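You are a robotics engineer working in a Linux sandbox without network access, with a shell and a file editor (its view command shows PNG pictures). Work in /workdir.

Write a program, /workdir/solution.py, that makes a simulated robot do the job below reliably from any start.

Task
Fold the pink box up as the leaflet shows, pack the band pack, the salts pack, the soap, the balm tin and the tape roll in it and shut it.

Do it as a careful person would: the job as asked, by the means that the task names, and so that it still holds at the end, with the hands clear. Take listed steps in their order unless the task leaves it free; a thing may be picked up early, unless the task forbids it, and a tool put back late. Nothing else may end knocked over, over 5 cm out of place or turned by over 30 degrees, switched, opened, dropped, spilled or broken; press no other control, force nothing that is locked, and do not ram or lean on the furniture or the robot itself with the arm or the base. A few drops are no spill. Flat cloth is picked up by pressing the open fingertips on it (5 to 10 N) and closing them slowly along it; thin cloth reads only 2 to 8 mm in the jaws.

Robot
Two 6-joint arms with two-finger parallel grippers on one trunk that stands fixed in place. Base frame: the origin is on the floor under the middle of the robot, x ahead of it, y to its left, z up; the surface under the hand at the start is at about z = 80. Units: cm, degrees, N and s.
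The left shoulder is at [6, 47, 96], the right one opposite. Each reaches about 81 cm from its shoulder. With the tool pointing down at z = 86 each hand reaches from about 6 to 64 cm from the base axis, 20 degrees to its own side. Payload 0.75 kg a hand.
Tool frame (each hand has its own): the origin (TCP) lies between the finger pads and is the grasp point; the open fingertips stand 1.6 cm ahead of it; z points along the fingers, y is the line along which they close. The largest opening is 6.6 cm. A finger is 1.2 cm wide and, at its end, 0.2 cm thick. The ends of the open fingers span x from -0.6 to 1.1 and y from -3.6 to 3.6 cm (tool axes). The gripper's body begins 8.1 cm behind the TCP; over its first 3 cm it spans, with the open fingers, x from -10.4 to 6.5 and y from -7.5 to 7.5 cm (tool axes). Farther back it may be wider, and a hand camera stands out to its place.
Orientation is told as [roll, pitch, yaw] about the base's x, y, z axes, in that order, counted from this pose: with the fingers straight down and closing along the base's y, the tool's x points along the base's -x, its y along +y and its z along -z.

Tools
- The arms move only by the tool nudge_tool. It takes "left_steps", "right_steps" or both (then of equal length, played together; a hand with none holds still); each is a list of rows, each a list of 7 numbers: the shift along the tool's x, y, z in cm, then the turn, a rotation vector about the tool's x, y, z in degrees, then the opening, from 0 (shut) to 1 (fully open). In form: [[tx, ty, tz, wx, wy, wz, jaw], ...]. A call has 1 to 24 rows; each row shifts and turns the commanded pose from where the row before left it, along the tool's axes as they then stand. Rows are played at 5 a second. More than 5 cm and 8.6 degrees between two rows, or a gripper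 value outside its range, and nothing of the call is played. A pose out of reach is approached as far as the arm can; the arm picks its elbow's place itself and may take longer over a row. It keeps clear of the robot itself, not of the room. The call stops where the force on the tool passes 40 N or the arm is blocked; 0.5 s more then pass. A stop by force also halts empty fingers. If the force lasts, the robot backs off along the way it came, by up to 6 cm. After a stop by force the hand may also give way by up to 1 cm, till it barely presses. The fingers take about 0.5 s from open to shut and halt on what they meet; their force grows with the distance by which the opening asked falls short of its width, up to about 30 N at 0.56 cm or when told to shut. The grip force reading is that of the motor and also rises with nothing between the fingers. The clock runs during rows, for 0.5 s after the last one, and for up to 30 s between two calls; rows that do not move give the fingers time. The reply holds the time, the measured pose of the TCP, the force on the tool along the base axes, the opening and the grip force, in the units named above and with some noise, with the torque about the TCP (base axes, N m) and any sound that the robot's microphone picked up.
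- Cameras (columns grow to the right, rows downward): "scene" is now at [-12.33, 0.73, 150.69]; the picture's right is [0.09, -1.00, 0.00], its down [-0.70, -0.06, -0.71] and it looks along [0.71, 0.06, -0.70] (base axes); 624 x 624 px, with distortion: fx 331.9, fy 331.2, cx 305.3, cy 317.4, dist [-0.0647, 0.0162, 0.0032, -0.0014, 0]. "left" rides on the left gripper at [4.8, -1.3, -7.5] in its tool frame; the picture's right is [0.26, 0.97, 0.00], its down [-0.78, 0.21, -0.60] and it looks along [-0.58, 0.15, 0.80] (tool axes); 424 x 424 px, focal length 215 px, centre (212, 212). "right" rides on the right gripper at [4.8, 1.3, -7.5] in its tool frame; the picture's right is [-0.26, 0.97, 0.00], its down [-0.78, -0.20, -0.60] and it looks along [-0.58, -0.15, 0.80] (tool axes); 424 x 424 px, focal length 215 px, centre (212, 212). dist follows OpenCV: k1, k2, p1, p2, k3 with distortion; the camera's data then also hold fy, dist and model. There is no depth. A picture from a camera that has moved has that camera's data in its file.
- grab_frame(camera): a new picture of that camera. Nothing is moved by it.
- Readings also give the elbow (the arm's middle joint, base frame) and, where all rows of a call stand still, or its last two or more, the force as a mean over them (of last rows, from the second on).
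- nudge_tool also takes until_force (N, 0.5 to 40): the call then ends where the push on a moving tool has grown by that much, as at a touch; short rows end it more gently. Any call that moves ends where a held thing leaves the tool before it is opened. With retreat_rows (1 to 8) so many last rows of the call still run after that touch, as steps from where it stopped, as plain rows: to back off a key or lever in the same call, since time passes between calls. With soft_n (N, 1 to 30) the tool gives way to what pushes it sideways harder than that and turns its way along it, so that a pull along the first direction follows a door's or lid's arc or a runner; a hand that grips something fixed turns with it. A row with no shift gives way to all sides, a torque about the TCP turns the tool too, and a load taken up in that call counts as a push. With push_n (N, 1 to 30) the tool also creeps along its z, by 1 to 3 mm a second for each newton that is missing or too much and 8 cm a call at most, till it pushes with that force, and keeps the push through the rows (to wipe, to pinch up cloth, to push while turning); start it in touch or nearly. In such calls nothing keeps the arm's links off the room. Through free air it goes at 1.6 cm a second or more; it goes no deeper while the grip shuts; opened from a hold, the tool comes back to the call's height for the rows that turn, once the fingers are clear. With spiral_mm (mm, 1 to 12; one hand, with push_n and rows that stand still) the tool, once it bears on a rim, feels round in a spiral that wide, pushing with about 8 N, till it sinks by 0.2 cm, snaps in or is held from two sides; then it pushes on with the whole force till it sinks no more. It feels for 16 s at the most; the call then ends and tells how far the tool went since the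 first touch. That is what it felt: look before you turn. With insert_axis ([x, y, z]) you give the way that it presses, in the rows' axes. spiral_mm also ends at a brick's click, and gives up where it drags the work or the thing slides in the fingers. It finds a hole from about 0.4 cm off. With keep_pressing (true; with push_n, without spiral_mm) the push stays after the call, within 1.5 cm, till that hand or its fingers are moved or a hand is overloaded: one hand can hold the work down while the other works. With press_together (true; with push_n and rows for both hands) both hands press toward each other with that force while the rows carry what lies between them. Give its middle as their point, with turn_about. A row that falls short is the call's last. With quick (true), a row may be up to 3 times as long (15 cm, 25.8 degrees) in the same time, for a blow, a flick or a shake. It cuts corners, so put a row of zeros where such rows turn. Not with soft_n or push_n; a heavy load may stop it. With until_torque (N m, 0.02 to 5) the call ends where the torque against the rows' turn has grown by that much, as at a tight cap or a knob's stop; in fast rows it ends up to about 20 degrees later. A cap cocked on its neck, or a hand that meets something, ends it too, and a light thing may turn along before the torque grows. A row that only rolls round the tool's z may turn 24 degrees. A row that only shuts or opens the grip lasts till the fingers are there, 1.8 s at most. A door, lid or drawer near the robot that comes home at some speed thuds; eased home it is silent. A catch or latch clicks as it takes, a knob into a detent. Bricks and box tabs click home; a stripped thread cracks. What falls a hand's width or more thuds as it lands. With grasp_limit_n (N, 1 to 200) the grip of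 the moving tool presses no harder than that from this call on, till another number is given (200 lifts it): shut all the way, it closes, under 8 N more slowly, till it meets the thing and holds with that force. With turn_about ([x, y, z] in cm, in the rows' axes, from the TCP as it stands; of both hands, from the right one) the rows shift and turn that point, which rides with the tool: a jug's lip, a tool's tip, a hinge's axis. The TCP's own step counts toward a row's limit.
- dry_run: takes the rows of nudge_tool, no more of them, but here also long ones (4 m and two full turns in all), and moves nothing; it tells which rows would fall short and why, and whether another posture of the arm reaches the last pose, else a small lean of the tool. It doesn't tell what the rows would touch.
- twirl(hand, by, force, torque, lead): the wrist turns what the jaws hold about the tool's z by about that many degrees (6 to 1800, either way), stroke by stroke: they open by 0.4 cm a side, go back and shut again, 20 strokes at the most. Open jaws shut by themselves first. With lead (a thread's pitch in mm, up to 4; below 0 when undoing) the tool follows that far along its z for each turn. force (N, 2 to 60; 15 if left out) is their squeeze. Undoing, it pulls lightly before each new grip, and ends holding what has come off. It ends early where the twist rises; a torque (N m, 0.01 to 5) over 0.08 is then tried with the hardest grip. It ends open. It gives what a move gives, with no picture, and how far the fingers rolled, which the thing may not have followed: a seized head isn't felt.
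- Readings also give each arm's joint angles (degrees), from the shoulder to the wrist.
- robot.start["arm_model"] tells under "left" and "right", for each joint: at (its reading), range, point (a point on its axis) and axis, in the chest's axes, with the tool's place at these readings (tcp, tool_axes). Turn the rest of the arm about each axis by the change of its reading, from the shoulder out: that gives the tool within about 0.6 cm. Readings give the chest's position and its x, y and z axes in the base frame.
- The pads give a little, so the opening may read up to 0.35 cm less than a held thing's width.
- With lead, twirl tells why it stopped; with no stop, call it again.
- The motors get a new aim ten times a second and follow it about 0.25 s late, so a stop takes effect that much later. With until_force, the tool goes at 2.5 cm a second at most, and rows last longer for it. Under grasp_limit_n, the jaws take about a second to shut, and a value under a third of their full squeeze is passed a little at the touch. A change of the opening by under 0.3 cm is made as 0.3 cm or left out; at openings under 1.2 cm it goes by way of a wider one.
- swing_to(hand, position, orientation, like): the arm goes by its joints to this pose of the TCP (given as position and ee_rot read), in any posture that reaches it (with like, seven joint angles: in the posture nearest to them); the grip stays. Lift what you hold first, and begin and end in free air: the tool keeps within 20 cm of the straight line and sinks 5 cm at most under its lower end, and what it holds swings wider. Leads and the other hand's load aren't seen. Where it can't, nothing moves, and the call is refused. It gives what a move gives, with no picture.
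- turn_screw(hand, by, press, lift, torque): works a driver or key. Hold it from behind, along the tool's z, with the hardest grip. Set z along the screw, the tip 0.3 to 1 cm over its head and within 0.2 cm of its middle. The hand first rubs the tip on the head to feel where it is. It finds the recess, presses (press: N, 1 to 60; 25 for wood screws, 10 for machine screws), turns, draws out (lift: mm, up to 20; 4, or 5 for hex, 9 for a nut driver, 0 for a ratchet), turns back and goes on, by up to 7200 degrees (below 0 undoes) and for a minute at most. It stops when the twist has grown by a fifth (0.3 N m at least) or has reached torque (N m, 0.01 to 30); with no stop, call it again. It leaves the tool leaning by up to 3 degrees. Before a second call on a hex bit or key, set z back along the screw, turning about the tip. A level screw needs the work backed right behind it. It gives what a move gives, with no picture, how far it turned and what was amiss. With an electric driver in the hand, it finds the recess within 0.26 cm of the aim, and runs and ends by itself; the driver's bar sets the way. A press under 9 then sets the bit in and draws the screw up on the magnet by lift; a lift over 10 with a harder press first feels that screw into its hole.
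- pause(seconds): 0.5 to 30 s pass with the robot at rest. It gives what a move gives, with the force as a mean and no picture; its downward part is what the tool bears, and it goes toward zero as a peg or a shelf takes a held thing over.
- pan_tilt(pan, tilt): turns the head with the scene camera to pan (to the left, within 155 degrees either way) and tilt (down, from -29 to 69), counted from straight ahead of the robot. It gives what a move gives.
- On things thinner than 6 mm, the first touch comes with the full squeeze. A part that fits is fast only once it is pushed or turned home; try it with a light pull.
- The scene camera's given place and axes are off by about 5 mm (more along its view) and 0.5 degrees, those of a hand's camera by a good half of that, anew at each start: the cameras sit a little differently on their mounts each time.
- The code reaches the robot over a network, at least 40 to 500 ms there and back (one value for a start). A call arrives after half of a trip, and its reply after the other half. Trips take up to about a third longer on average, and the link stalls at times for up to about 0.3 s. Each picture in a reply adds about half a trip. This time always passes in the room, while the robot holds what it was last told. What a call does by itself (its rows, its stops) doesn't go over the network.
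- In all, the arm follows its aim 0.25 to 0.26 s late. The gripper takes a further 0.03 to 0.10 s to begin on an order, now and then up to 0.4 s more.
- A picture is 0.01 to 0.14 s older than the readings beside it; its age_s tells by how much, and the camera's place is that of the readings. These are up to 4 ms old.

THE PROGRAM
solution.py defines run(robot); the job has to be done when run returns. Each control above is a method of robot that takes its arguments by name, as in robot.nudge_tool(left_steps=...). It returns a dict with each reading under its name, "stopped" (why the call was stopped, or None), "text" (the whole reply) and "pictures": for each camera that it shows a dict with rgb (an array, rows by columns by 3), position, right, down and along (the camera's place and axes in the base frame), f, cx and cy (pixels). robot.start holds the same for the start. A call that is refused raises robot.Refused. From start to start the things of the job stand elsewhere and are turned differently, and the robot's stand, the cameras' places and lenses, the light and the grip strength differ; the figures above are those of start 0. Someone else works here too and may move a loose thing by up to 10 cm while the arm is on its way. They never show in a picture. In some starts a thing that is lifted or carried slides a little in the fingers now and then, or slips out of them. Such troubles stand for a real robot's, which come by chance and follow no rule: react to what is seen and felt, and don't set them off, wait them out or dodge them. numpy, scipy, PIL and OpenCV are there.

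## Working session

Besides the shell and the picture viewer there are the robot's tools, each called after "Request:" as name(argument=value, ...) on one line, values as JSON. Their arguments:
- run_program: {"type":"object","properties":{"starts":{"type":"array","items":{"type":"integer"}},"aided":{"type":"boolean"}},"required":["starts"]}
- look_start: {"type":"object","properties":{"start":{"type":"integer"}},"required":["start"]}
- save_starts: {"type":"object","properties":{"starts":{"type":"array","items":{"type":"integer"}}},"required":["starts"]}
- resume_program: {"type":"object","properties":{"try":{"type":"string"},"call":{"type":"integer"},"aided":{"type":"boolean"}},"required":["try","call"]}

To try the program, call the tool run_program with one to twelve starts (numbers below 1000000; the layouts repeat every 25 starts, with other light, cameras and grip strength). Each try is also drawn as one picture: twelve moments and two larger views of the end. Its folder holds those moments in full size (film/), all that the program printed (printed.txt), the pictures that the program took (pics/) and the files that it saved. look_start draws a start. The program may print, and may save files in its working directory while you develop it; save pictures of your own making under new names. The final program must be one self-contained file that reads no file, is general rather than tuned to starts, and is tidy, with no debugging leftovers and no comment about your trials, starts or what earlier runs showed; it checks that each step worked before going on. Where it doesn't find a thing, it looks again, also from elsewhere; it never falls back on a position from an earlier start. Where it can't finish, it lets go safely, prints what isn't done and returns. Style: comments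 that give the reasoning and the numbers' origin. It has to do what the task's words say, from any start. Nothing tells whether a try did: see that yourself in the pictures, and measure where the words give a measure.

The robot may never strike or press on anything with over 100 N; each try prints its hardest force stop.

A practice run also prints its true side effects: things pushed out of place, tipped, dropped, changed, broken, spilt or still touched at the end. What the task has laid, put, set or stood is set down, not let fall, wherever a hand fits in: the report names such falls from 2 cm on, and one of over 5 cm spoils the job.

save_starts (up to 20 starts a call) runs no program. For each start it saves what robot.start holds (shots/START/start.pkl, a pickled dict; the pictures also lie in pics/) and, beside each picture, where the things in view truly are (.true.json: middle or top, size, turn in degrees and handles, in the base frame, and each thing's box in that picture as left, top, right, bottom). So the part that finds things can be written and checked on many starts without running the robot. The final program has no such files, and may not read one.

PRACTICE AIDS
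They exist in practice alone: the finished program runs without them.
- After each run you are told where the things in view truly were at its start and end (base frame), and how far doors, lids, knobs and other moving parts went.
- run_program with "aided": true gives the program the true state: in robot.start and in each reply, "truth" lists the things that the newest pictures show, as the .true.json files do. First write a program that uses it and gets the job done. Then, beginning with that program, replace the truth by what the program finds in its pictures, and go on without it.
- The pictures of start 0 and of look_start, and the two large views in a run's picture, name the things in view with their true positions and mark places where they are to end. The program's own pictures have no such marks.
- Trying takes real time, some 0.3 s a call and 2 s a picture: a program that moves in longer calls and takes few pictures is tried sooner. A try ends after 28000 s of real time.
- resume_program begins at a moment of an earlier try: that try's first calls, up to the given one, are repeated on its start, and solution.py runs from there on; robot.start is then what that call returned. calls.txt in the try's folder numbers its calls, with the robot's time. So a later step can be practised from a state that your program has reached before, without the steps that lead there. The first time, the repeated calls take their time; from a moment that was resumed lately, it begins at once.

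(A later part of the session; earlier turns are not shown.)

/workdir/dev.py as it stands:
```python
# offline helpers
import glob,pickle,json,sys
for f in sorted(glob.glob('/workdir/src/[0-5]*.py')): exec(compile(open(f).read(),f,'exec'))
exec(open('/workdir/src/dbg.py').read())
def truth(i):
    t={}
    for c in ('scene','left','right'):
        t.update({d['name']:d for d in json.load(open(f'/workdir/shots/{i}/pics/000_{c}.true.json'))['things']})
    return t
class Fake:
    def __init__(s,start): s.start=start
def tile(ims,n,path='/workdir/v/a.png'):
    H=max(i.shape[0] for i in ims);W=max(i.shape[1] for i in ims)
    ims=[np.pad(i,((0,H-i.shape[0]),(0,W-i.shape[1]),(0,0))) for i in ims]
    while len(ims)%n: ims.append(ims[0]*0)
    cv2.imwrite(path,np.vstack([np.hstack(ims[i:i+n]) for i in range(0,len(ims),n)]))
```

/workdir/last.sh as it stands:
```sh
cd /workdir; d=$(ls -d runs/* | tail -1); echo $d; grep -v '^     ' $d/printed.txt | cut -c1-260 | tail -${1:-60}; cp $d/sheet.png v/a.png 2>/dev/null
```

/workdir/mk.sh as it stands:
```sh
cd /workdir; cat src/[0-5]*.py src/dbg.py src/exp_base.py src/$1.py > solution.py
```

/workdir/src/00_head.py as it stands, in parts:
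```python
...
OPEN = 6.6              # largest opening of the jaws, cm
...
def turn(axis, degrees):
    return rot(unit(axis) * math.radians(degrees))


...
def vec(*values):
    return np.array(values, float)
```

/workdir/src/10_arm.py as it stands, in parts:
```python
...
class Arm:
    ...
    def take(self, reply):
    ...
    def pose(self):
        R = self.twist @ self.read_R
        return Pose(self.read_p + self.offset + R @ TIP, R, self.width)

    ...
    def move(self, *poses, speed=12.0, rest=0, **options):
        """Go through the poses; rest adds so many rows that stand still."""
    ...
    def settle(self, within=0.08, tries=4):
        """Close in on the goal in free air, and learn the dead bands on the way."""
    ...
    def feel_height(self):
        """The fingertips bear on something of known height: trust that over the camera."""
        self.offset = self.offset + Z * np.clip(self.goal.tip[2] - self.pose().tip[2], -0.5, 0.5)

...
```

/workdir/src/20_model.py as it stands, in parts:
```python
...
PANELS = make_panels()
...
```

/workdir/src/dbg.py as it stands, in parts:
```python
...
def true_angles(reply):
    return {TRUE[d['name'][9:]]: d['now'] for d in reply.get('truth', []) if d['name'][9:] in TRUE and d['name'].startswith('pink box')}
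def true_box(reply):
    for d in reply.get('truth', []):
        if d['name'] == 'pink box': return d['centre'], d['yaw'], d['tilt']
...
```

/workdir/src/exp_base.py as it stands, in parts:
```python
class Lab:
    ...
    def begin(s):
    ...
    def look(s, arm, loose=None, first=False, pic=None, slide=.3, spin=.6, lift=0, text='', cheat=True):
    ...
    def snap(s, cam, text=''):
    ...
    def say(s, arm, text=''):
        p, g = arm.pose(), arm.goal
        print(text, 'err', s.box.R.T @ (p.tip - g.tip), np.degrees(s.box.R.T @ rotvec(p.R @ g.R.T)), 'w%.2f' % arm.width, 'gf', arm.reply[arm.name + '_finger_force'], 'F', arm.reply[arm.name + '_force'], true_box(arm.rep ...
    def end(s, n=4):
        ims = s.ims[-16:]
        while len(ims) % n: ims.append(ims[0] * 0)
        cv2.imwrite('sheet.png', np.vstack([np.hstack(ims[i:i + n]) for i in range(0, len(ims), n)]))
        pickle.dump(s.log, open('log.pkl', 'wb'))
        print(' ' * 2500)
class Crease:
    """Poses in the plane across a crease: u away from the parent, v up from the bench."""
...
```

View /workdir/start0/pics/000_scene.png

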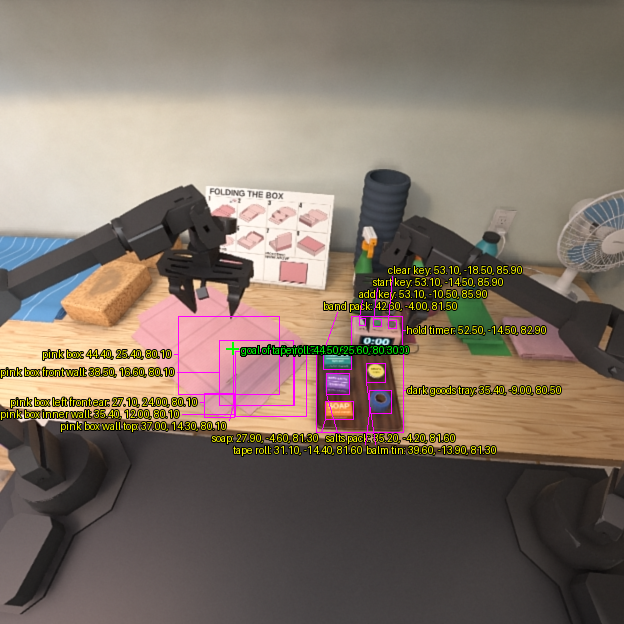

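```bash
cd /workdir && cat > lay.py <<'E'
exec(open('dev.py').read())
for i in range(25):
    t=truth(i); b=t['pink box']; tr=[v for k,v in t.items() if 'tray' in k][0]; ti=t.get('hold timer')
    c=np.array(tr['centre'][:2]); R=turn(Z,tr['yaw'])[:2,:2]; s=np.array(tr['size'][:2])/2
    cs=np.array([c+R@(s*k) for k in ([1,1],[1,-1],[-1,1],[-1,-1])])
    g=[np.round(t[k]['centre'][:2]).astype(int).tolist() for k in ('band pack','salts pack','soap','balm tin','tape roll') if k in t]
    print(i,'box',np.round(b['centre'][:2]),round(b['yaw']),'tray',np.round(c),round(tr['yaw']),'maxy %.0f'%cs[:,1].max(),'timer',np.round(ti['centre'][:2]) if ti else None, str(g).replace(' ',''))
print(sorted(set(k for i in range(25) for k in truth(i) if not k.startswith('pink box'))))
E
python3 lay.py
cat > src/x2.py <<'E'
def run(robot):
    L = Lab(robot); L.begin(); a = L.left
    def lift(name, side, press, sq0, sq1, top, speed):
        Lw = PANELS[name].length; u = Lw - 6.2
        C = lambda: Crease(L.box, name, side)
        a.move(C().pose(u, 5, -2.6, OPEN, finger=-1), speed=20); a.settle(); L.look(a, slide=1)
        c = C()
        a.move(c.pose(u, 1.3, -2.6, OPEN, finger=-1)); a.settle()
        a.move(c.pose(u, .3, -2.6, OPEN, 4, finger=-1), speed=3); L.say(a, 'down'); a.feel_height()
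        a.move(c.pose(u, .3, -2.6, 6.2, press, finger=-1, squeeze=sq0), speed=1); L.say(a, 'pinch')
        ps = []
        for th in np.linspace(0, top, 9)[1:]:
            e = vec(-u + Lw * math.cos(math.radians(th)), Lw * math.sin(math.radians(th)) - .3)
            t = math.degrees(math.atan2(e[1], e[0]))
            ps.append(c.pose(u, .3 + .2 * math.sin(math.radians(max(t, 0))), t, np.linalg.norm(e), press, finger=-1, squeeze=sq0 + (sq1 - sq0) * min(1, th / 20)))
        a.move(*ps, speed=speed); L.say(a, name + ' top'); L.snap('left')
        a.move(c.pose(u, .8, t, OPEN, 0, finger=-1), speed=4); L.say(a, 'open')
        a.move(c.pose(u - 1, 7, t / 2, OPEN, 0, finger=-1)); L.say(a, 'up')
        L.snap('scene')
    try:
        lift('side-', Y, 18, .5, 1.0, 50, 8)
        lift('wing-', Y, 14, .5, 1.0, 50, 8)
        lift('flap', X, 14, .5, 1.0, 50, 8)
        lift('inner', X, 18, .5, 1.0, 50, 8)
    finally:
        L.end()
E
sh mk.sh x2
```

```text
0 box [44. 25.] -34 tray [35. -9.] -87 maxy 2 timer [ 52. -14.] [[43,-4],[35,-4],[28,-5],[40,-14],[31,-14]]
1 box [47. 27.] 32 tray [36. -4.] -90 maxy 6 timer [ 52. -10.] [[44,1],[36,1],[29,1],[40,-9],[32,-9]]
2 box [45. 24.] 1 tray [46. -9.] -90 maxy 1 timer None [[54,-4],[46,-4],[39,-4],[50,-14],[42,-14]]
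3 box [44. 36.] -7 tray [41.  1.] -90 maxy 11 timer None [[48,6],[41,6],[34,6],[45,-4],[36,-4]]
4 box [51. 28.] -13 tray [45. -3.] -90 maxy 7 timer None [[53,1],[46,1],[38,1],[49,-9],[41,-9]]
5 box [41. 27.] 3 tray [36. -9.] -90 maxy 1 timer [ 52. -14.] [[44,-4],[36,-4],[29,-4],[40,-14],[32,-14]]
6 box [40. 20.] -32 tray [ 34. -20.] -9 maxy -7 timer None [[30,-12],[29,-19],[28,-26],[39,-17],[38,-25]]
7 box [57. 33.] 8 tray [46.  1.] -90 maxy 11 timer None [[54,6],[46,6],[39,6],[50,-4],[42,-4]]
8 box [45. 22.] 6 tray [ 35. -11.] 176 maxy 1 timer None [[39,-19],[40,-12],[40,-4],[30,-15],[30,-6]]
9 box [45. 28.] 7 tray [34. -6.] -1 maxy 6 timer [52. -4.] [[30,2],[29,-5],[29,-13],[39,-2],[39,-10]]
10 box [49. 11.] -8 tray [ 40. -21.] -90 maxy -11 timer None [[47,-16],[40,-16],[32,-16],[44,-26],[35,-26]]
11 box [42. 20.] 20 tray [ 36. -14.] -90 maxy -4 timer [ 52. -20.] [[44,-9],[36,-9],[29,-9],[40,-19],[32,-19]]
12 box [38. 16.] -12 tray [ 36. -20.] -91 maxy -9 timer None [[43,-15],[36,-15],[29,-15],[40,-25],[31,-25]]
13 box [41. 32.] 8 tray [41. -4.] -90 maxy 6 timer [ 58. -10.] [[48,1],[41,1],[34,1],[45,-9],[36,-9]]
14 box [48. 23.] -30 tray [ 45. -10.] -90 maxy -0 timer None [[52,-6],[45,-6],[38,-6],[49,-16],[40,-15]]
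15 box [45. 36.] -1 tray [45.  1.] -88 maxy 12 timer None [[52,6],[45,6],[38,6],[49,-4],[40,-4]]
16 box [50. 24.] -3 tray [41. -9.] -90 maxy 1 timer [ 58. -14.] [[48,-4],[41,-4],[34,-4],[45,-14],[36,-14]]
17 box [44. 21.] 21 tray [ 40. -14.] -92 maxy -3 timer None [[48,-9],[41,-9],[33,-8],[44,-19],[36,-18]]
18 box [45. 18.] 6 tray [ 40. -20.] 7 maxy -7 timer None [[34,-13],[35,-20],[36,-27],[44,-15],[45,-24]]
19 box [45. 25.] 14 tray [36. -9.] -90 maxy 1 timer [ 52. -14.] [[44,-4],[36,-4],[29,-4],[40,-14],[32,-14]]Traceback (most recent call last):
  File "/workdir/lay.py", line 3, in <module>
    t=truth(i); b=t['pink box']; tr=[v for k,v in t.items() if 'tray' in k][0]; ti=t.get('hold timer')
                                    ~~~~~~~~~~~~~~~~~~~~~~~~~~~~~~~~~~~~~~~^^^
IndexError: list index out of range
```

Request:
run_program(starts=[16], aided=true)

```text
start 16: the program crashed; ended at 35 s after 31 calls; force stops 0; side effects: none; picture: runs/008_start16/film.png
truly, at the start (base frame, cm): pink box middle [49.6, 24.3, 80.1], turned -3.0 degrees; band pack middle [48.5, -4.4, 81.5], turned -87.0 degrees; pink box inside top [49.6, 24.5, 80.3], turned -3.0 degrees; salts pack middle [41.1, -4.2, 81.6], turned -94.0 degrees; soap middle [33.8, -4.3, 81.3], turned -88.0 degrees; balm tin middle [45.0, -14.2, 81.3], turned -90.0 degrees; tape roll middle [36.5, -14.2, 81.6], turned -90.0 degrees; dark goods tray middle [41.0, -9.0, 80.5], turned -90.0 degrees; add key middle [58.1, -10.5, 85.9], slid to -0.0 (shut 0.0, open 0.2); start key middle [58.1, -14.5, 85.9], slid to -0.0 (shut 0.0, open 0.2); pink box left front ear middle [35.4, 14.3, 80.1], turned to -0.0 degrees (shut 90.0, open 0.0); pink box left side middle [36.0, 25.0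, 80.1], turned to 0.0 degrees (shut 90.0, open 0.0); clear key middle [58.1, -18.5, 85.9], slid to -0.0 (shut 0.0, open 0.2); hold timer middle [57.5, -14.5, 82.9], turned -90.0 degrees; pink box left back ear middle [36.6, 35.6, 80.1], turned to 0.0 degrees (shut 90.0, open 0.0); strap ring middle [54.7, -24.5, 80.2], turned 0.0 degrees
truly, at the end (base frame, cm): pink box middle [51.9, 23.5, 80.2], turned -3.0 degrees; band pack middle [48.5, -4.4, 81.5], turned -87.0 degrees; pink box inside top [51.9, 23.7, 80.3], turned -3.0 degrees; salts pack middle [41.1, -4.2, 81.6], turned -94.0 degrees; soap middle [33.8, -4.3, 81.3], turned -88.0 degrees; balm tin middle [45.0, -14.2, 81.3], turned -90.0 degrees; tape roll middle [36.5, -14.2, 81.6], turned -90.0 degrees; pink box left lid wing middle [40.6, 45.3, 80.4], turned to 8.9 degrees (shut 90.0, open 0.0); pink box left back ear middle [38.9, 34.9, 80.2], turned to 0.1 degrees (shut 90.0, open 0.0); pink box lid middle [53.1, 44.2, 80.1], turned to 0.0 degrees (shut 90.0, open 0.0); pink box back wall middle [52.5, 34.1, 80.2], turned to -0.0 degrees (shut 90.0, open 0.0); pink box lid flap middle [53.7, 53.9, 80.2], turned to 0.1 degrees (shut 90.0, open 0.0); pink box left side middle [38.3, 24.4, 80.2], turned to 0.2 degrees (shut 90.0, open 0.0); pink box right lid wing middle [65.7, 43.8, 80.2], turned to 0.0 degrees (shut 90.0, open 0.0); pink box right back ear middle [66.1, 33.3, 80.2], turned to 0.0 degrees (shut 90.0, open 0.0); middle bench drawer middle [50.0, 25.0, 66.8], slid to 0.0 (shut 0.0, open 36.0)
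truly, parts that move: add key slides from 0 (shut) to 2 (open) mm: -0 at the start, -0 to -0 on the way, -0 at the end; start key slides from 0 (shut) to 2 (open) mm: -0 at the start, -0 to -0 on the way, -0 at the end; pink box left front ear turns from 90 (shut) to 0 (open) degrees: -0 at the start, -0 to 0.1 on the way, 0.1 at the end; pink box left side turns from 90 (shut) to 0 (open) degrees: 0 at the start, 0 to 0.2 on the way, 0.2 at the end; clear key slides from 0 (shut) to 2 (open) mm: -0 at the start, -0 to -0 on the way, -0 at the end; pink box left back ear turns from 90 (shut) to 0 (open) degrees: 0 at the start, 0 to 0.1 on the way, 0.1 at the end; pink box front wall turns from 90 (shut) to 0 (open) degrees: -0 at the start, -0 to 0.1 on the way, 0.1 at the end; pink box wall top turns from 90 (shut) to 0 (open) degrees: -0 at the start, -0 to -0 on the way, -0 at the end
                                                                                                                                                                                                                                                                                                                                                                                                                                                                                                                                                                                                                                                                                                                                                                                                                                                                                                                                                                                                                                                                                                                                                                                                                                                                                                                                                                                                                                                                                                                                                        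                                                                                                                                                   
Traceback (most recent call last):
  File "solution.py", line 776, in run
    lift('flap', X, 14, .5, 1.0, 50, 8)
    ~~~~^^^^^^^^^^^^^^^^^^^^^^^^^^^^^^^
  File "solution.py", line 759, in lift
    a.move(C().pose(u, 5, -2.6, OPEN, finger=-1), speed=20); a.settle(); L.look(a, slide=1)
    ~~~~~~^^^^^^^^^^^^^^^^^^^^^^^^^^^^^^^^^^^^^^^^^^^^^^^^^
  File "solution.py", line 215, in move
    rows, states = self.plan(poses, speed)
                   ~~~~~~~~~^^^^^^^^^^^^^^
  File "solution.py", line 193, in plan
    raise Trouble("a pose is out of the %s arm's reach" % self.name)
<run_path>.Trouble: a pose is out of the left arm's reach
```

```bash
cd /workdir && sh last.sh
```

```text
runs/008_start16
look  q0.91 312 twist [-1.76  1.26  2.66] off [ 0.03 -0.17  0.03] box [50.3  24.11] -3.1 
look  q0.88 101 twist [-1.92  0.88  4.1 ] off [ 0.08 -0.15  0.22] box [49.78 23.92] -3.3 
down err [-0.07  0.02  0.19] [0.02 0.11 0.37] w6.61 gf 0.0 F [-0.1, 0.1, 19.3] ([49.6, 24.3, 80.1], -3.0, 0)   
pinch err [-0.23  0.03  0.  ] [-0.08  0.21  0.37] w5.94 gf 7.0 F [-3.3, 1.1, 20.9] ([49.4, 24.3, 80.1], -3.0, 0)   
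side- top err [ 0.04  0.02 -0.5 ] [ 0.51 -0.89  0.06] w4.68 gf 0.0 F [-14.6, 7.9, 19.8] ([50.1, 24.1, 80.1], -3.0, 0)   
snap  ([50.1, 24.1, 80.1], -3.0, 0) 
open err [-0.02 -0.07  0.27] [-0.19 -0.29  0.07] w6.58 gf 0.0 F [8.2, -4.6, -4.3] ([50.6, 24.0, 80.2], -2.0, 0)   
up err [-0.02  0.01  0.13] [ 0.21 -0.1  -0.04] w6.58 gf 0.0 F [10.1, -4.9, -2.2] ([50.6, 24.0, 80.2], -2.0, 0)   
snap  ([50.6, 24.0, 80.2], -2.0, 0) 
look  q0.92 226 twist [-2.43 -0.21  4.07] off [ 0.01 -0.13  0.05] box [50.45 23.68] -3.3 
down err [-0.07 -0.09  0.04] [-0.21  0.28  0.42] w6.52 gf 0.1 F [0.3, -0.5, 9.7] ([50.6, 24.0, 80.2], -3.0, 0)   
pinch err [-0.19 -0.08 -0.04] [-0.31 -0.03  0.32] w5.91 gf 5.0 F [-7.2, -0.8, 16.0] ([50.5, 24.0, 80.2], -2.0, 0)   
wing- top err [-0.06 -0.11 -0.34] [-0.21 -0.44  0.82] w4.28 gf 0.1 F [-13.2, 5.1, 17.2] ([51.2, 23.8, 80.2], -3.0, 0) wing-=9  
snap  ([51.2, 23.8, 80.2], -3.0, 0) wing-=9
open err [ 0.18 -0.09  0.12] [ 0.3  -0.37  0.02] w6.55 gf 0.2 F [10.2, 0.2, -4.5] ([51.9, 23.5, 80.2], -3.0, 0) wing-=9  
up err [ 0.05 -0.26  0.09] [-0.51  0.12  0.72] w6.55 gf 0.1 F [10.4, -2.6, -1.8] ([51.9, 23.5, 80.2], -3.0, 0) wing-=9  
snap  ([51.9, 23.5, 80.2], -3.0, 0) wing-=9
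Traceback (most recent call last):
  File "solution.py", line 776, in run
    lift('flap', X, 14, .5, 1.0, 50, 8)
    ~~~~^^^^^^^^^^^^^^^^^^^^^^^^^^^^^^^
  File "solution.py", line 759, in lift
    a.move(C().pose(u, 5, -2.6, OPEN, finger=-1), speed=20); a.settle(); L.look(a, slide=1)
    ~~~~~~^^^^^^^^^^^^^^^^^^^^^^^^^^^^^^^^^^^^^^^^^^^^^^^^^
  File "solution.py", line 215, in move
    rows, states = self.plan(poses, speed)
  File "solution.py", line 193, in plan
    raise Trouble("a pose is out of the %s arm's reach" % self.name)
<run_path>.Trouble: a pose is out of the left arm's reach
```

```bash
cd /workdir && cat > src/x2.py <<'E'
def run(robot):
    L = Lab(robot); L.begin(); a = L.left
    def tips(c):
        p = a.pose(); out = []
        sg = np.sign(p.R[:, 1] @ c.o)
        for s in (-1, 1):
            q = p.tip + s * sg * p.gap / 2 * p.R[:, 1] - c.c
            out += [q @ c.o, q @ c.n]
        return np.array(out)
    def rep(c, name, text):
        th = true_angles(a.reply).get(name, np.nan); Lw = PANELS[name].length
        print(text, 'in/out', tips(c), 'th %.1f edge %.2f' % (th, Lw * math.sin(math.radians(th))), 'w%.2f' % a.width, 'gf', a.reply['left_finger_force'], 'F', a.reply['left_force'], 'T', a.reply['left_ft_torque'], (true_box(a.reply) or [0])[0], a.reply['stopped'] or '')
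    def lift(name, side, press, sq0, sq1, t0):
        Lw = PANELS[name].length; u = Lw - 6.35
        C = lambda: Crease(L.box, name, side)
        a.move(C().pose(u, 5, -2.6, OPEN, finger=-1), speed=20); a.settle(); L.look(a, slide=1.5)
        c = C()
        a.move(c.pose(u + 6.6, 1.0, -8, OPEN, finger=1)); a.settle()
        a.move(c.pose(u + 6.6, 0, -8, OPEN, 8, finger=1), speed=3); rep(c, name, 'outer')
        a.move(c.pose(u, 1.0, 3, OPEN, finger=-1)); a.settle()
        a.move(c.pose(u, .3, 3, OPEN, 8, finger=-1), speed=3); rep(c, name, 'inner')
        a.move(c.pose(u, 1.0, t0, OPEN, finger=-1)); a.settle()
        a.move(c.pose(u, .3, t0, OPEN, 8, finger=-1), speed=3); rep(c, name, 'both'); a.feel_height()
        a.move(c.pose(u, .3, t0, 6.35, press, finger=-1, squeeze=sq0), speed=1); rep(c, name, 'pinch')
        for th in (0, 3, 6, 10, 14, 18, 24, 30, 40, 50):
            e = vec(-u + Lw * math.cos(math.radians(th)), Lw * math.sin(math.radians(th)) - .3)
            t = math.degrees(math.atan2(e[1], e[0]))
            a.move(c.pose(u, .3 + .2 * math.sin(math.radians(max(t, 0))), t, np.linalg.norm(e), press, finger=-1, squeeze=sq0 + (sq1 - sq0) * min(1, th / 10)), speed=4)
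            rep(c, name, '%2d' % th)
            if true_angles(a.reply).get(name, 0) < th - 9: break
        a.move(c.pose(u, .8, t, OPEN, 0, finger=-1), speed=4)
        a.move(c.pose(u - 1, 7, t / 2, OPEN, 0, finger=-1)); rep(c, name, 'up')
    try:
        lift('side-', Y, 18, .5, 1.1, -3.5)
        lift('wing-', Y, 18, .5, 1.1, -3.5)
    finally:
        L.end()
E
sh mk.sh x2
```

```text
(no output)
```

Request:
run_program(starts=[16], aided=true)

```text
start 16: the program ran to its end; ended at 57 s after 54 calls; force stops 0; side effects: none; picture: runs/009_start16/film.png
truly, at the start (base frame, cm): pink box middle [49.6, 24.3, 80.1], turned -3.0 degrees; band pack middle [48.5, -4.4, 81.5], turned -87.0 degrees; pink box inside top [49.6, 24.5, 80.3], turned -3.0 degrees; salts pack middle [41.1, -4.2, 81.6], turned -94.0 degrees; soap middle [33.8, -4.3, 81.3], turned -88.0 degrees; balm tin middle [45.0, -14.2, 81.3], turned -90.0 degrees; tape roll middle [36.5, -14.2, 81.6], turned -90.0 degrees; dark goods tray middle [41.0, -9.0, 80.5], turned -90.0 degrees; add key middle [58.1, -10.5, 85.9], slid to -0.0 (shut 0.0, open 0.2); start key middle [58.1, -14.5, 85.9], slid to -0.0 (shut 0.0, open 0.2); pink box left front ear middle [35.4, 14.3, 80.1], turned to -0.0 degrees (shut 90.0, open 0.0); pink box left side middle [36.0, 25.0, 80.1], turned to 0.0 degrees (shut 90.0, open 0.0); clear key middle [58.1, -18.5, 85.9], slid to -0.0 (shut 0.0, open 0.2); hold timer middle [57.5, -14.5, 82.9], turned -90.0 degrees; pink box left back ear middle [36.6, 35.6, 80.1], turned to 0.0 degrees (shut 90.0, open 0.0); strap ring middle [54.7, -24.5, 80.2], turned 0.0 degrees
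truly, at the end (base frame, cm): pink box middle [50.3, 24.2, 80.2], turned -3.0 degrees; band pack middle [48.5, -4.4, 81.5], turned -87.0 degrees; pink box inside top [50.4, 24.4, 80.3], turned -3.0 degrees; salts pack middle [41.1, -4.2, 81.6], turned -94.0 degrees; soap middle [33.8, -4.3, 81.3], turned -88.0 degrees; balm tin middle [45.0, -14.2, 81.3], turned -90.0 degrees; tape roll middle [36.5, -14.2, 81.6], turned -90.0 degrees; pink box left lid wing middle [38.8, 45.8, 80.2], turned to 0.1 degrees (shut 90.0, open 0.0); pink box left back ear middle [37.3, 35.4, 80.2], turned to 0.1 degrees (shut 90.0, open 0.0); pink box lid middle [51.4, 44.9, 80.1], turned to 0.0 degrees (shut 90.0, open 0.0); pink box back wall middle [50.9, 34.8, 80.2], turned to -0.0 degrees (shut 90.0, open 0.0); pink box lid flap middle [51.9, 54.5, 80.2], turned to 0.0 degrees (shut 90.0, open 0.0); pink box left side middle [36.7, 24.9, 80.2], turned to 0.1 degrees (shut 90.0, open 0.0); pink box right lid wing middle [64.0, 44.6, 80.2], turned to 0.0 degrees (shut 90.0, open 0.0); pink box right back ear middle [64.5, 34.1, 80.2], turned to 0.1 degrees (shut 90.0, open 0.0); middle bench drawer middle [50.0, 25.0, 66.8], slid to 0.0 (shut 0.0, open 36.0)
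truly, parts that move: add key slides from 0 (shut) to 2 (open) mm: -0 at the start, -0 to -0 on the way, -0 at the end; start key slides from 0 (shut) to 2 (open) mm: -0 at the start, -0 to -0 on the way, -0 at the end; pink box left front ear turns from 90 (shut) to 0 (open) degrees: -0 at the start, -0 to -0 on the way, 0 at the end; pink box left side turns from 90 (shut) to 0 (open) degrees: 0 at the start, 0 to 0.1 on the way, 0.1 at the end; clear key slides from 0 (shut) to 2 (open) mm: -0 at the start, -0 to -0 on the way, -0 at the end; pink box left back ear turns from 90 (shut) to 0 (open) degrees: 0 at the start, 0 to 0.1 on the way, 0.1 at the end; pink box front wall turns from 90 (shut) to 0 (open) degrees: -0 at the start, -0 to -0 on the way, 0 at the end; pink box wall top turns from 90 (shut) to 0 (open) degrees: -0 at the start, -0 to -0 on the way, -0 at the end
```

```bash
cd /workdir && sh last.sh
```

```text
runs/009_start16
look  q0.91 312 twist [-1.76  1.26  2.66] off [ 0.03 -0.17  0.03] box [50.3  24.11] -3.1 
look  q0.95 105 twist [-1.8   0.79  4.12] off [ 0.05 -0.16  0.18] box [49.77 23.94] -3.3 
outer in/out [-1.08  1.07  5.47  0.19] th 0.0 edge 0.00 w6.61 gf 0.1 F [1.6, 1.5, 23.8] T [0.34, 1.06, 0.04] [49.6, 24.3, 80.1] 
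inner in/out [-1.21  0.44  5.28  0.79] th 0.0 edge 0.00 w6.50 gf 0.1 F [-0.7, -1.7, 20.3] T [0.13, -0.4, 0.04] [49.6, 24.3, 80.1] 
both in/out [-1.19  0.51  5.41  0.14] th 0.0 edge 0.00 w6.61 gf 0.1 F [1.1, 0.2, 25.2] T [0.33, 1.14, 0.03] [49.6, 24.3, 80.2] 
pinch in/out [-0.57  0.21  5.36 -0.07] th 0.0 edge 0.00 w5.94 gf 4.4 F [-15.4, 8.0, 24.4] T [0.0, -0.18, -0.1] [49.6, 24.3, 80.1] 
 0 in/out [-0.58  0.23  5.12  0.01] th 0.0 edge 0.00 w5.71 gf 0.0 F [-13.3, 5.9, 21.3] T [-0.07, -0.74, -0.01] [49.6, 24.3, 80.1] 
 3 in/out [-0.56  0.21  5.12  0.21] th 0.0 edge 0.00 w5.68 gf 0.0 F [-12.7, 5.4, 20.1] T [-0.05, -0.72, 0.01] [49.6, 24.3, 80.1] 
 6 in/out [-0.56  0.21  4.75  0.43] th 0.0 edge 0.00 w5.32 gf 0.2 F [-8.7, 6.5, 18.6] T [-0.07, -0.6, 0.05] [49.6, 24.3, 80.1] 
10 in/out [-0.58  0.2   4.66  0.7 ] th 0.0 edge 0.00 w5.26 gf 0.0 F [-12.4, 6.1, 18.4] T [-0.03, -0.64, 0.05] [49.6, 24.3, 80.1] 
up in/out [-2.52  7.14  4.03  7.37] th 0.1 edge 0.01 w6.55 gf 0.1 F [-0.9, -1.0, -6.2] T [-0.21, -0.14, 0.04] [50.1, 24.3, 80.2] 
look  q0.91 229 twist [-2.41 -0.29  4.3 ] off [ 0.04 -0.16  0.12] box [50.   23.93] -3.3 
outer in/out [-1.83  0.97  4.7   0.12] th 0.0 edge 0.00 w6.58 gf 0.0 F [-2.5, 0.4, 22.5] T [0.13, 1.0, 0.05] [50.1, 24.3, 80.2] 
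inner in/out [-2.05  0.39  4.42  0.71] th 0.0 edge 0.00 w6.47 gf 0.1 F [-2.4, -0.1, 18.5] T [0.06, -0.36, 0.0] [50.1, 24.3, 80.2] 
both in/out [-2.2   0.48  4.33  0.09] th 0.0 edge 0.00 w6.55 gf 0.1 F [4.4, -0.3, 24.2] T [0.07, 1.14, 0.0] [50.1, 24.3, 80.2] 
pinch in/out [-1.64  0.2   4.32 -0.1 ] th 0.0 edge 0.00 w5.96 gf 3.1 F [-9.4, 1.9, 27.0] T [-0.01, 0.7, -0.11] [50.1, 24.3, 80.2] 
 0 in/out [-1.59  0.21  4.21 -0.02] th 0.0 edge 0.00 w5.80 gf 0.1 F [-9.7, 1.6, 17.6] T [0.12, -0.73, -0.04] [50.1, 24.3, 80.2] 
 3 in/out [-1.62  0.22  4.18  0.15] th 0.0 edge 0.00 w5.80 gf 0.0 F [-10.0, 2.8, 16.7] T [-0.03, -0.69, 0.02] [50.1, 24.3, 80.2] 
 6 in/out [-1.6   0.22  3.86  0.33] th 0.0 edge 0.00 w5.46 gf 0.0 F [-7.9, 2.1, 16.6] T [-0.03, -0.67, 0.02] [50.1, 24.3, 80.2] 
10 in/out [-1.55  0.25  3.59  0.57] th 0.0 edge 0.00 w5.15 gf 0.0 F [-6.1, 2.9, 15.0] T [0.09, -0.65, -0.01] [50.0, 24.3, 80.2] 
up in/out [-3.22  6.98  3.39  7.19] th 0.1 edge 0.01 w6.61 gf 0.1 F [0.1, -1.8, -6.6] T [0.03, -0.28, -0.03] [50.3, 24.2, 80.2] 
```

```bash
cd /workdir && cat > src/x2.py <<'E'
def run(robot):
    L = Lab(robot); L.begin(); a = L.left
    def tips(c):
        p = a.pose(); out = []
        sg = np.sign(p.R[:, 1] @ c.o)
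        for s in (-1, 1):
            q = p.tip + s * sg * p.gap / 2 * p.R[:, 1] - c.c
            out += [q @ c.o, q @ c.n]
        return np.array(out)
    def rep(c, name, text):
        th = true_angles(a.reply).get(name, np.nan); Lw = PANELS[name].length
        print(text, 'in/out', tips(c), 'th %.1f edge %.2f' % (th, Lw * math.sin(math.radians(th))), 'w%.2f' % a.width, 'gf', a.reply['left_finger_force'], 'F', a.reply['left_force'], 'Ty', a.reply['left_ft_torque'][1], (true_box(a.reply) or [0])[0], a.reply['stopped'] or '')
    def lift(name, side, press, sq0, sq1, limit=None):
        Lw = PANELS[name].length
        C = lambda: Crease(L.box, name, side)
        a.move(C().pose(Lw + .5, 5, -6, OPEN, finger=1), speed=20); a.settle(); L.look(a, slide=1.5)
        c = C()
        a.move(c.pose(Lw + .6, .8, -6, OPEN, finger=1)); a.settle()
        a.move(c.pose(Lw + .6, 0, -6, OPEN, 3, finger=1), speed=3); rep(c, name, 'outer')
        a.offset = a.offset - Z * tips(c)[3]
        a.move(c.pose(Lw - 1, 0, -6, OPEN, 0, finger=1), speed=3); rep(c, name, 'seat')
        c.c = c.c + c.o * (tips(c)[2] - Lw)
        a.move(c.pose(Lw - .2, 0, -2, OPEN, press, finger=1), speed=2); rep(c, name, 'both')
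        u = Lw - OPEN + .1
        opts = {'grasp_limit_n': limit} if limit else {}
        a.move(c.pose(u - .2, .3, -2, OPEN - .1, press, finger=-1, squeeze=9 if limit else sq0), speed=1, **opts); rep(c, name, 'pinch')
        for th in (3, 6, 10, 14, 18, 24, 30, 40, 50, 60):
            e = vec(-u + Lw * math.cos(math.radians(th)), Lw * math.sin(math.radians(th)) - .3)
            t = math.degrees(math.atan2(e[1], e[0]))
            a.move(c.pose(u - .2, .3 + .2 * math.sin(math.radians(max(t, 0))), t, np.linalg.norm(e), press, finger=-1, squeeze=9 if limit else sq0 + (sq1 - sq0) * min(1, th / 6)), speed=4)
            rep(c, name, '%2d' % th)
            if true_angles(a.reply).get(name, 0) < th - 9: break
        a.move(c.pose(u, .8, t, OPEN, 0, finger=-1), speed=4, grasp_limit_n=200)
        a.move(c.pose(u - 1, 7, t / 2, OPEN, 0, finger=-1)); rep(c, name, 'up')
    try:
        lift('side-', Y, 18, .5, .9)
        lift('wing-', Y, 18, .5, 1.1, 9)
    finally:
        L.end()
E
sh mk.sh x2
```

```text
(no output)
```

Request:
run_program(starts=[16], aided=true)

```text
start 16: the program ran to its end; ended at 48 s after 44 calls; force stops 0; side effects: none; picture: runs/010_start16/film.png
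truly, at the start (base frame, cm): pink box middle [49.6, 24.3, 80.1], turned -3.0 degrees; band pack middle [48.5, -4.4, 81.5], turned -87.0 degrees; pink box inside top [49.6, 24.5, 80.3], turned -3.0 degrees; salts pack middle [41.1, -4.2, 81.6], turned -94.0 degrees; soap middle [33.8, -4.3, 81.3], turned -88.0 degrees; balm tin middle [45.0, -14.2, 81.3], turned -90.0 degrees; tape roll middle [36.5, -14.2, 81.6], turned -90.0 degrees; dark goods tray middle [41.0, -9.0, 80.5], turned -90.0 degrees; add key middle [58.1, -10.5, 85.9], slid to -0.0 (shut 0.0, open 0.2); start key middle [58.1, -14.5, 85.9], slid to -0.0 (shut 0.0, open 0.2); pink box left front ear middle [35.4, 14.3, 80.1], turned to -0.0 degrees (shut 90.0, open 0.0); pink box left side middle [36.0, 25.0, 80.1], turned to 0.0 degrees (shut 90.0, open 0.0); clear key middle [58.1, -18.5, 85.9], slid to -0.0 (shut 0.0, open 0.2); hold timer middle [57.5, -14.5, 82.9], turned -90.0 degrees; pink box left back ear middle [36.6, 35.6, 80.1], turned to 0.0 degrees (shut 90.0, open 0.0); strap ring middle [54.7, -24.5, 80.2], turned 0.0 degrees
truly, at the end (base frame, cm): pink box middle [51.7, 24.0, 80.2], turned -2.0 degrees; band pack middle [48.5, -4.4, 81.5], turned -87.0 degrees; pink box inside top [51.7, 24.1, 80.3], turned -2.0 degrees; salts pack middle [41.1, -4.2, 81.6], turned -94.0 degrees; soap middle [33.8, -4.3, 81.3], turned -88.0 degrees; balm tin middle [45.0, -14.2, 81.3], turned -90.0 degrees; tape roll middle [36.5, -14.2, 81.6], turned -90.0 degrees; pink box left lid wing middle [39.9, 45.5, 80.3], turned to 3.5 degrees (shut 90.0, open 0.0); pink box left back ear middle [38.5, 35.0, 80.3], turned to -0.0 degrees (shut 90.0, open 0.0); pink box lid middle [52.4, 44.7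, 80.1], turned to 0.0 degrees (shut 90.0, open 0.0); pink box back wall middle [52.1, 34.6, 80.2], turned to -0.0 degrees (shut 90.0, open 0.0); pink box lid flap middle [52.8, 54.3, 80.2], turned to 0.0 degrees (shut 90.0, open 0.0); pink box left side middle [38.1, 24.5, 80.3], turned to 4.4 degrees (shut 90.0, open 0.0); pink box right lid wing middle [65.0, 44.6, 80.2], turned to 0.1 degrees (shut 90.0, open 0.0); pink box right back ear middle [65.7, 34.1, 80.2], turned to 0.0 degrees (shut 90.0, open 0.0); middle bench drawer middle [50.0, 25.0, 66.8], slid to 0.0 (shut 0.0, open 36.0)
truly, parts that move: add key slides from 0 (shut) to 2 (open) mm: -0 at the start, -0 to -0 on the way, -0 at the end; start key slides from 0 (shut) to 2 (open) mm: -0 at the start, -0 to -0 on the way, -0 at the end; pink box left front ear turns from 90 (shut) to 0 (open) degrees: -0 at the start, -0 to -0 on the way, -0 at the end; pink box left side turns from 90 (shut) to 0 (open) degrees: 0 at the start, 0 to 20.7 on the way, 4.4 at the end; clear key slides from 0 (shut) to 2 (open) mm: -0 at the start, -0 to -0 on the way, -0 at the end; pink box left back ear turns from 90 (shut) to 0 (open) degrees: 0 at the start, 0 to 0 on the way, -0 at the end; pink box front wall turns from 90 (shut) to 0 (open) degrees: -0 at the start, -0 to 0.2 on the way, 0.2 at the end; pink box wall top turns from 90 (shut) to 0 (open) degrees: -0 at the start, -0 to -0 on the way, -0 at the end
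```

```bash
cd /workdir && sh last.sh
```

```text
runs/010_start16
look  q0.91 312 twist [-1.76  1.26  2.66] off [ 0.03 -0.17  0.03] box [50.3  24.11] -3.1 
look  q0.89 109 twist [-1.91  1.03  4.07] off [ 0.05 -0.16  0.19] box [49.77 23.88] -3.3 
outer in/out [-0.94  0.88  5.64  0.19] th 0.0 edge 0.00 w6.61 gf 0.1 F [-0.9, -0.3, 20.4] Ty 0.98 [49.6, 24.3, 80.1] 
seat in/out [-2.65  0.73  3.92  0.02] th -0.0 edge -0.00 w6.61 gf 0.1 F [-7.3, 4.4, 0.4] Ty -0.18 [50.6, 24.4, 80.2] 
both in/out [-1.67  0.23  4.91 -0.02] th 0.0 edge 0.00 w6.58 gf 0.2 F [-8.2, 3.7, 16.5] Ty -0.75 [50.6, 24.4, 80.1] 
pinch in/out [-1.53  0.23  4.85  0.02] th 0.1 edge 0.01 w6.38 gf 12.4 F [-6.5, 3.2, 15.6] Ty -0.59 [50.6, 24.4, 80.1] 
 3 in/out [-1.43  0.24  4.84  0.21] th 2.3 edge 0.20 w6.27 gf 14.7 F [-8.8, 5.1, 17.0] Ty -0.77 [50.6, 24.4, 80.1] 
 6 in/out [-1.13  0.24  4.58  0.43] th 5.6 edge 0.48 w5.71 gf 3.0 F [-8.8, 4.6, 17.2] Ty -0.8 [50.9, 24.3, 80.1] 
10 in/out [-1.15  0.22  4.54  0.72] th 9.1 edge 0.78 w5.71 gf 3.0 F [-10.4, 6.1, 18.0] Ty -0.81 [50.9, 24.3, 80.1] 
14 in/out [-1.16  0.21  4.46  1.01] th 12.7 edge 1.08 w5.68 gf 2.9 F [-13.5, 7.2, 19.0] Ty -0.82 [50.9, 24.3, 80.1] 
18 in/out [-1.16  0.2   4.37  1.26] th 15.9 edge 1.35 w5.63 gf 8.8 F [-14.1, 7.6, 18.9] Ty -0.81 [50.9, 24.3, 80.1] 
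24 in/out [-1.25  0.22  4.15  1.69] th 20.7 edge 1.74 w5.60 gf 6.8 F [-15.1, 6.3, 19.5] Ty -0.76 [51.0, 24.3, 80.1] 
30 in/out [-1.34  0.2   3.54  1.94] th 4.4 edge 0.38 w5.18 gf 0.0 F [-11.2, 4.5, 17.0] Ty -0.51 [51.2, 24.3, 80.1] 
up in/out [-2.58  6.97  3.9   8.13] th 4.4 edge 0.38 w6.58 gf 0.0 F [8.9, -5.9, -2.0] Ty 0.23 [51.5, 24.2, 80.2] 
look  q0.93 236 twist [-2.52 -0.35  3.33] off [-0.   -0.15  0.11] box [51.05 23.66] -3.2 side-=4
outer in/out [-1.74  0.78  4.84  0.09] th 0.0 edge 0.00 w6.61 gf 0.1 F [0.2, 0.9, 15.8] Ty 0.82 [51.5, 24.2, 80.2] 
seat in/out [-2.66  0.48  3.93 -0.02] th 0.0 edge 0.00 w6.61 gf 0.8 F [-19.1, 1.5, 13.2] Ty 0.69 [51.6, 24.2, 80.2] 
both in/out [-2.69  0.3   3.92  0.04] th 0.0 edge 0.00 w6.61 gf 0.7 F [-4.2, 1.3, 16.3] Ty -0.83 [51.8, 24.1, 80.2] 
pinch in/out [-2.64  0.31  3.82  0.06] th 0.1 edge 0.01 w6.47 gf 8.0 F [-1.1, 1.5, 14.9] Ty -0.55 [51.7, 24.1, 80.2] 
 3 in/out [-2.65  0.3   3.82  0.18] th 1.9 edge 0.14 w6.47 gf 8.6 F [-4.7, 1.4, 16.3] Ty -0.89 [51.7, 24.1, 80.2] 
 6 in/out [-2.66  0.31  3.78  0.38] th 4.7 edge 0.34 w6.44 gf 8.2 F [-3.4, 1.7, 15.5] Ty -0.9 [51.7, 24.1, 80.2] 
10 in/out [-2.66  0.31  3.77  0.66] th 8.6 edge 0.62 w6.44 gf 7.7 F [-6.4, 2.4, 17.2] Ty -0.96 [51.7, 24.1, 80.2] 
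14 in/out [-2.66  0.33  3.71  0.97] th 12.8 edge 0.91 w6.41 gf 6.4 F [-8.8, 3.9, 17.4] Ty -1.01 [51.7, 24.1, 80.2] 
18 in/out [-2.65  0.33  3.66  1.23] th 16.6 edge 1.18 w6.38 gf 5.4 F [-7.9, 4.0, 17.4] Ty -1.04 [51.7, 24.1, 80.2] 
24 in/out [-2.38  0.37  2.66  1.42] th 3.5 edge 0.25 w5.15 gf 1.0 F [2.2, 1.3, 14.3] Ty -0.18 [51.5, 24.1, 80.2] 
up in/out [-3.41  6.96  3.13  7.71] th 3.5 edge 0.25 w6.58 gf 0.0 F [0.4, 0.7, -5.2] Ty -0.26 [51.7, 24.0, 80.2] 
```

```bash
cd /workdir && cat > src/x2.py <<'E'
def run(robot):
    L = Lab(robot); L.begin(); a = L.left
    def tips(c):
        p = a.pose(); out = []
        sg = np.sign(p.R[:, 1] @ c.o)
        for s in (-1, 1):
            q = p.tip + s * sg * p.gap / 2 * p.R[:, 1] - c.c
            out += [q @ c.o, q @ c.n]
        return np.array(out)
    def rep(c, name, text):
        th = true_angles(a.reply).get(name, np.nan); Lw = PANELS[name].length
        print(text, 'in/out', tips(c), 'th %.1f' % th, 'w%.2f' % a.width, 'gf', a.reply['left_finger_force'], 'F', a.reply['left_force'], 'Ty', a.reply['left_ft_torque'][1], (true_box(a.reply) or [0])[0], a.reply['stopped'] or '')
    def lift(name, side, press, limit, U=.9):
        Lw = PANELS[name].length; g = Lw + U
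        C = lambda: Crease(L.box, name, side)
        a.move(C().pose(Lw + .5, 5, -6, g, finger=1), speed=20); a.settle(); L.look(a, slide=1.5)
        c = C()
        a.move(c.pose(Lw + .6, .8, -7, g, finger=1)); a.settle()
        a.move(c.pose(Lw + .6, 0, -7, g, 2, finger=1), speed=3); rep(c, name, 'outer')
        a.offset = a.offset - Z * tips(c)[3]
        a.move(c.pose(Lw - .8, 0, -7, g, 0, finger=1), speed=3); rep(c, name, 'seat')
        c.c = c.c + c.o * (tips(c)[2] - Lw)
        a.move(c.pose(Lw - .2, 0, -3, g, press, finger=1), speed=2); rep(c, name, 'both')
        t0, top = -3, 32
        for k in range(4):
            u = tips(c)[0]
            a.move(c.pose(u, .3, t0, a.width, press, finger=-1, squeeze=9), speed=1, grasp_limit_n=limit); rep(c, name, 'pinch')
            u, w = tips(c)[0], a.width
            if w < 2: break
            for ts in (np.linspace(t0, (t0 + top) / 2, 4)[1:], np.linspace((t0 + top) / 2, top, 4)[1:]):
                a.move(*[c.pose(u, .3 + .2 * math.sin(math.radians(max(t, 0))), t, w, press, finger=-1, squeeze=9) for t in ts], speed=6); rep(c, name, 't %.0f' % ts[-1])
            a.move(c.pose(u, .4, top, w + .9, press / 2, finger=-1), speed=3); rep(c, name, 'open')
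            t0, top = 0, 45
            a.move(*[c.pose(u, .3, t, w + .9, press / 2, finger=-1) for t in (30, 20, 10, 0)], speed=8)
            a.move(c.pose(u, .3, 0, w + .3, press, finger=-1), speed=3); rep(c, name, 'back')
        for t in (10, 20, 30, 40):
            a.move(c.pose(u, .35, t, w, press / 2, finger=-1, squeeze=9), speed=6); rep(c, name, 'over %d' % t)
        a.take(robot.pause(seconds=5))
        a.move(c.pose(u, .6, 20, 4, 0, finger=-1), speed=4, grasp_limit_n=200)
        a.move(c.pose(u - 1, 7, 10, OPEN, 0, finger=-1)); rep(c, name, 'up'); L.snap('scene')
    try:
        lift('side-', Y, 18, 11)
        lift('wing-', Y, 18, 11)
    finally:
        L.end()
E
sh mk.sh x2
```

```text
(no output)
```

Request:
run_program(starts=[16], aided=true)

```text
start 16: the program ran to its end; ended at 130 s after 87 calls; force stops 3, the hardest at 50 N; side effects: none; picture: runs/011_start16/film.png
truly, at the start (base frame, cm): pink box middle [49.6, 24.3, 80.1], turned -3.0 degrees; band pack middle [48.5, -4.4, 81.5], turned -87.0 degrees; pink box inside top [49.6, 24.5, 80.3], turned -3.0 degrees; salts pack middle [41.1, -4.2, 81.6], turned -94.0 degrees; soap middle [33.8, -4.3, 81.3], turned -88.0 degrees; balm tin middle [45.0, -14.2, 81.3], turned -90.0 degrees; tape roll middle [36.5, -14.2, 81.6], turned -90.0 degrees; dark goods tray middle [41.0, -9.0, 80.5], turned -90.0 degrees; add key middle [58.1, -10.5, 85.9], slid to -0.0 (shut 0.0, open 0.2); start key middle [58.1, -14.5, 85.9], slid to -0.0 (shut 0.0, open 0.2); pink box left front ear middle [35.4, 14.3, 80.1], turned to -0.0 degrees (shut 90.0, open 0.0); pink box left side middle [36.0, 25.0, 80.1], turned to 0.0 degrees (shut 90.0, open 0.0); clear key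 middle [58.1, -18.5, 85.9], slid to -0.0 (shut 0.0, open 0.2); hold timer middle [57.5, -14.5, 82.9], turned -90.0 degrees; pink box left back ear middle [36.6, 35.6, 80.1], turned to 0.0 degrees (shut 90.0, open 0.0); strap ring middle [54.7, -24.5, 80.2], turned 0.0 degrees
truly, at the end (base frame, cm): pink box middle [48.5, 24.3, 80.2], turned -3.0 degrees; band pack middle [48.5, -4.4, 81.5], turned -87.0 degrees; pink box inside top [48.6, 24.5, 80.3], turned -3.0 degrees; salts pack middle [41.1, -4.2, 81.6], turned -94.0 degrees; soap middle [33.8, -4.3, 81.3], turned -88.0 degrees; balm tin middle [45.0, -14.2, 81.3], turned -90.0 degrees; tape roll middle [36.5, -14.2, 81.6], turned -90.0 degrees; pink box left lid wing middle [38.3, 46.0, 81.9], turned to 70.1 degrees (shut 90.0, open 0.0); pink box left back ear middle [36.9, 35.5, 82.3], turned to 0.0 degrees (shut 90.0, open 0.0); pink box lid middle [49.7, 45.0, 80.1], turned to 0.0 degrees (shut 90.0, open 0.0); pink box back wall middle [49.1, 35.0, 80.2], turned to -0.0 degrees (shut 90.0, open 0.0); pink box lid flap middle [50.2, 54.7, 80.2], turned to 0.1 degrees (shut 90.0, open 0.0); pink box left side middle [36.3, 25.0, 82.4], turned to 63.2 degrees (shut 90.0, open 0.0); pink box right lid wing middle [62.2, 44.7, 80.2], turned to 0.0 degrees (shut 90.0, open 0.0); pink box right back ear middle [62.7, 34.2, 80.2], turned to 0.0 degrees (shut 90.0, open 0.0); pink box left front ear middle [35.7, 14.3, 82.3], turned to 0.0 degrees (shut 90.0, open 0.0)
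truly, parts that move: add key slides from 0 (shut) to 2 (open) mm: -0 at the start, -0 to -0 on the way, -0 at the end; start key slides from 0 (shut) to 2 (open) mm: -0 at the start, -0 to -0 on the way, -0 at the end; pink box left front ear turns from 90 (shut) to 0 (open) degrees: -0 at the start, -0 to -0 on the way, 0 at the end; pink box left side turns from 90 (shut) to 0 (open) degrees: 0 at the start, 0 to 126.9 on the way, 63.2 at the end; clear key slides from 0 (shut) to 2 (open) mm: -0 at the start, -0 to -0 on the way, -0 at the end; pink box left back ear turns from 90 (shut) to 0 (open) degrees: 0 at the start, 0 to 0 on the way, 0 at the end; pink box front wall turns from 90 (shut) to 0 (open) degrees: -0 at the start, -0 to 0.2 on the way, 0 at the end; pink box wall top turns from 90 (shut) to 0 (open) degrees: -0 at the start, -0 to -0 on the way, -0 at the end
```

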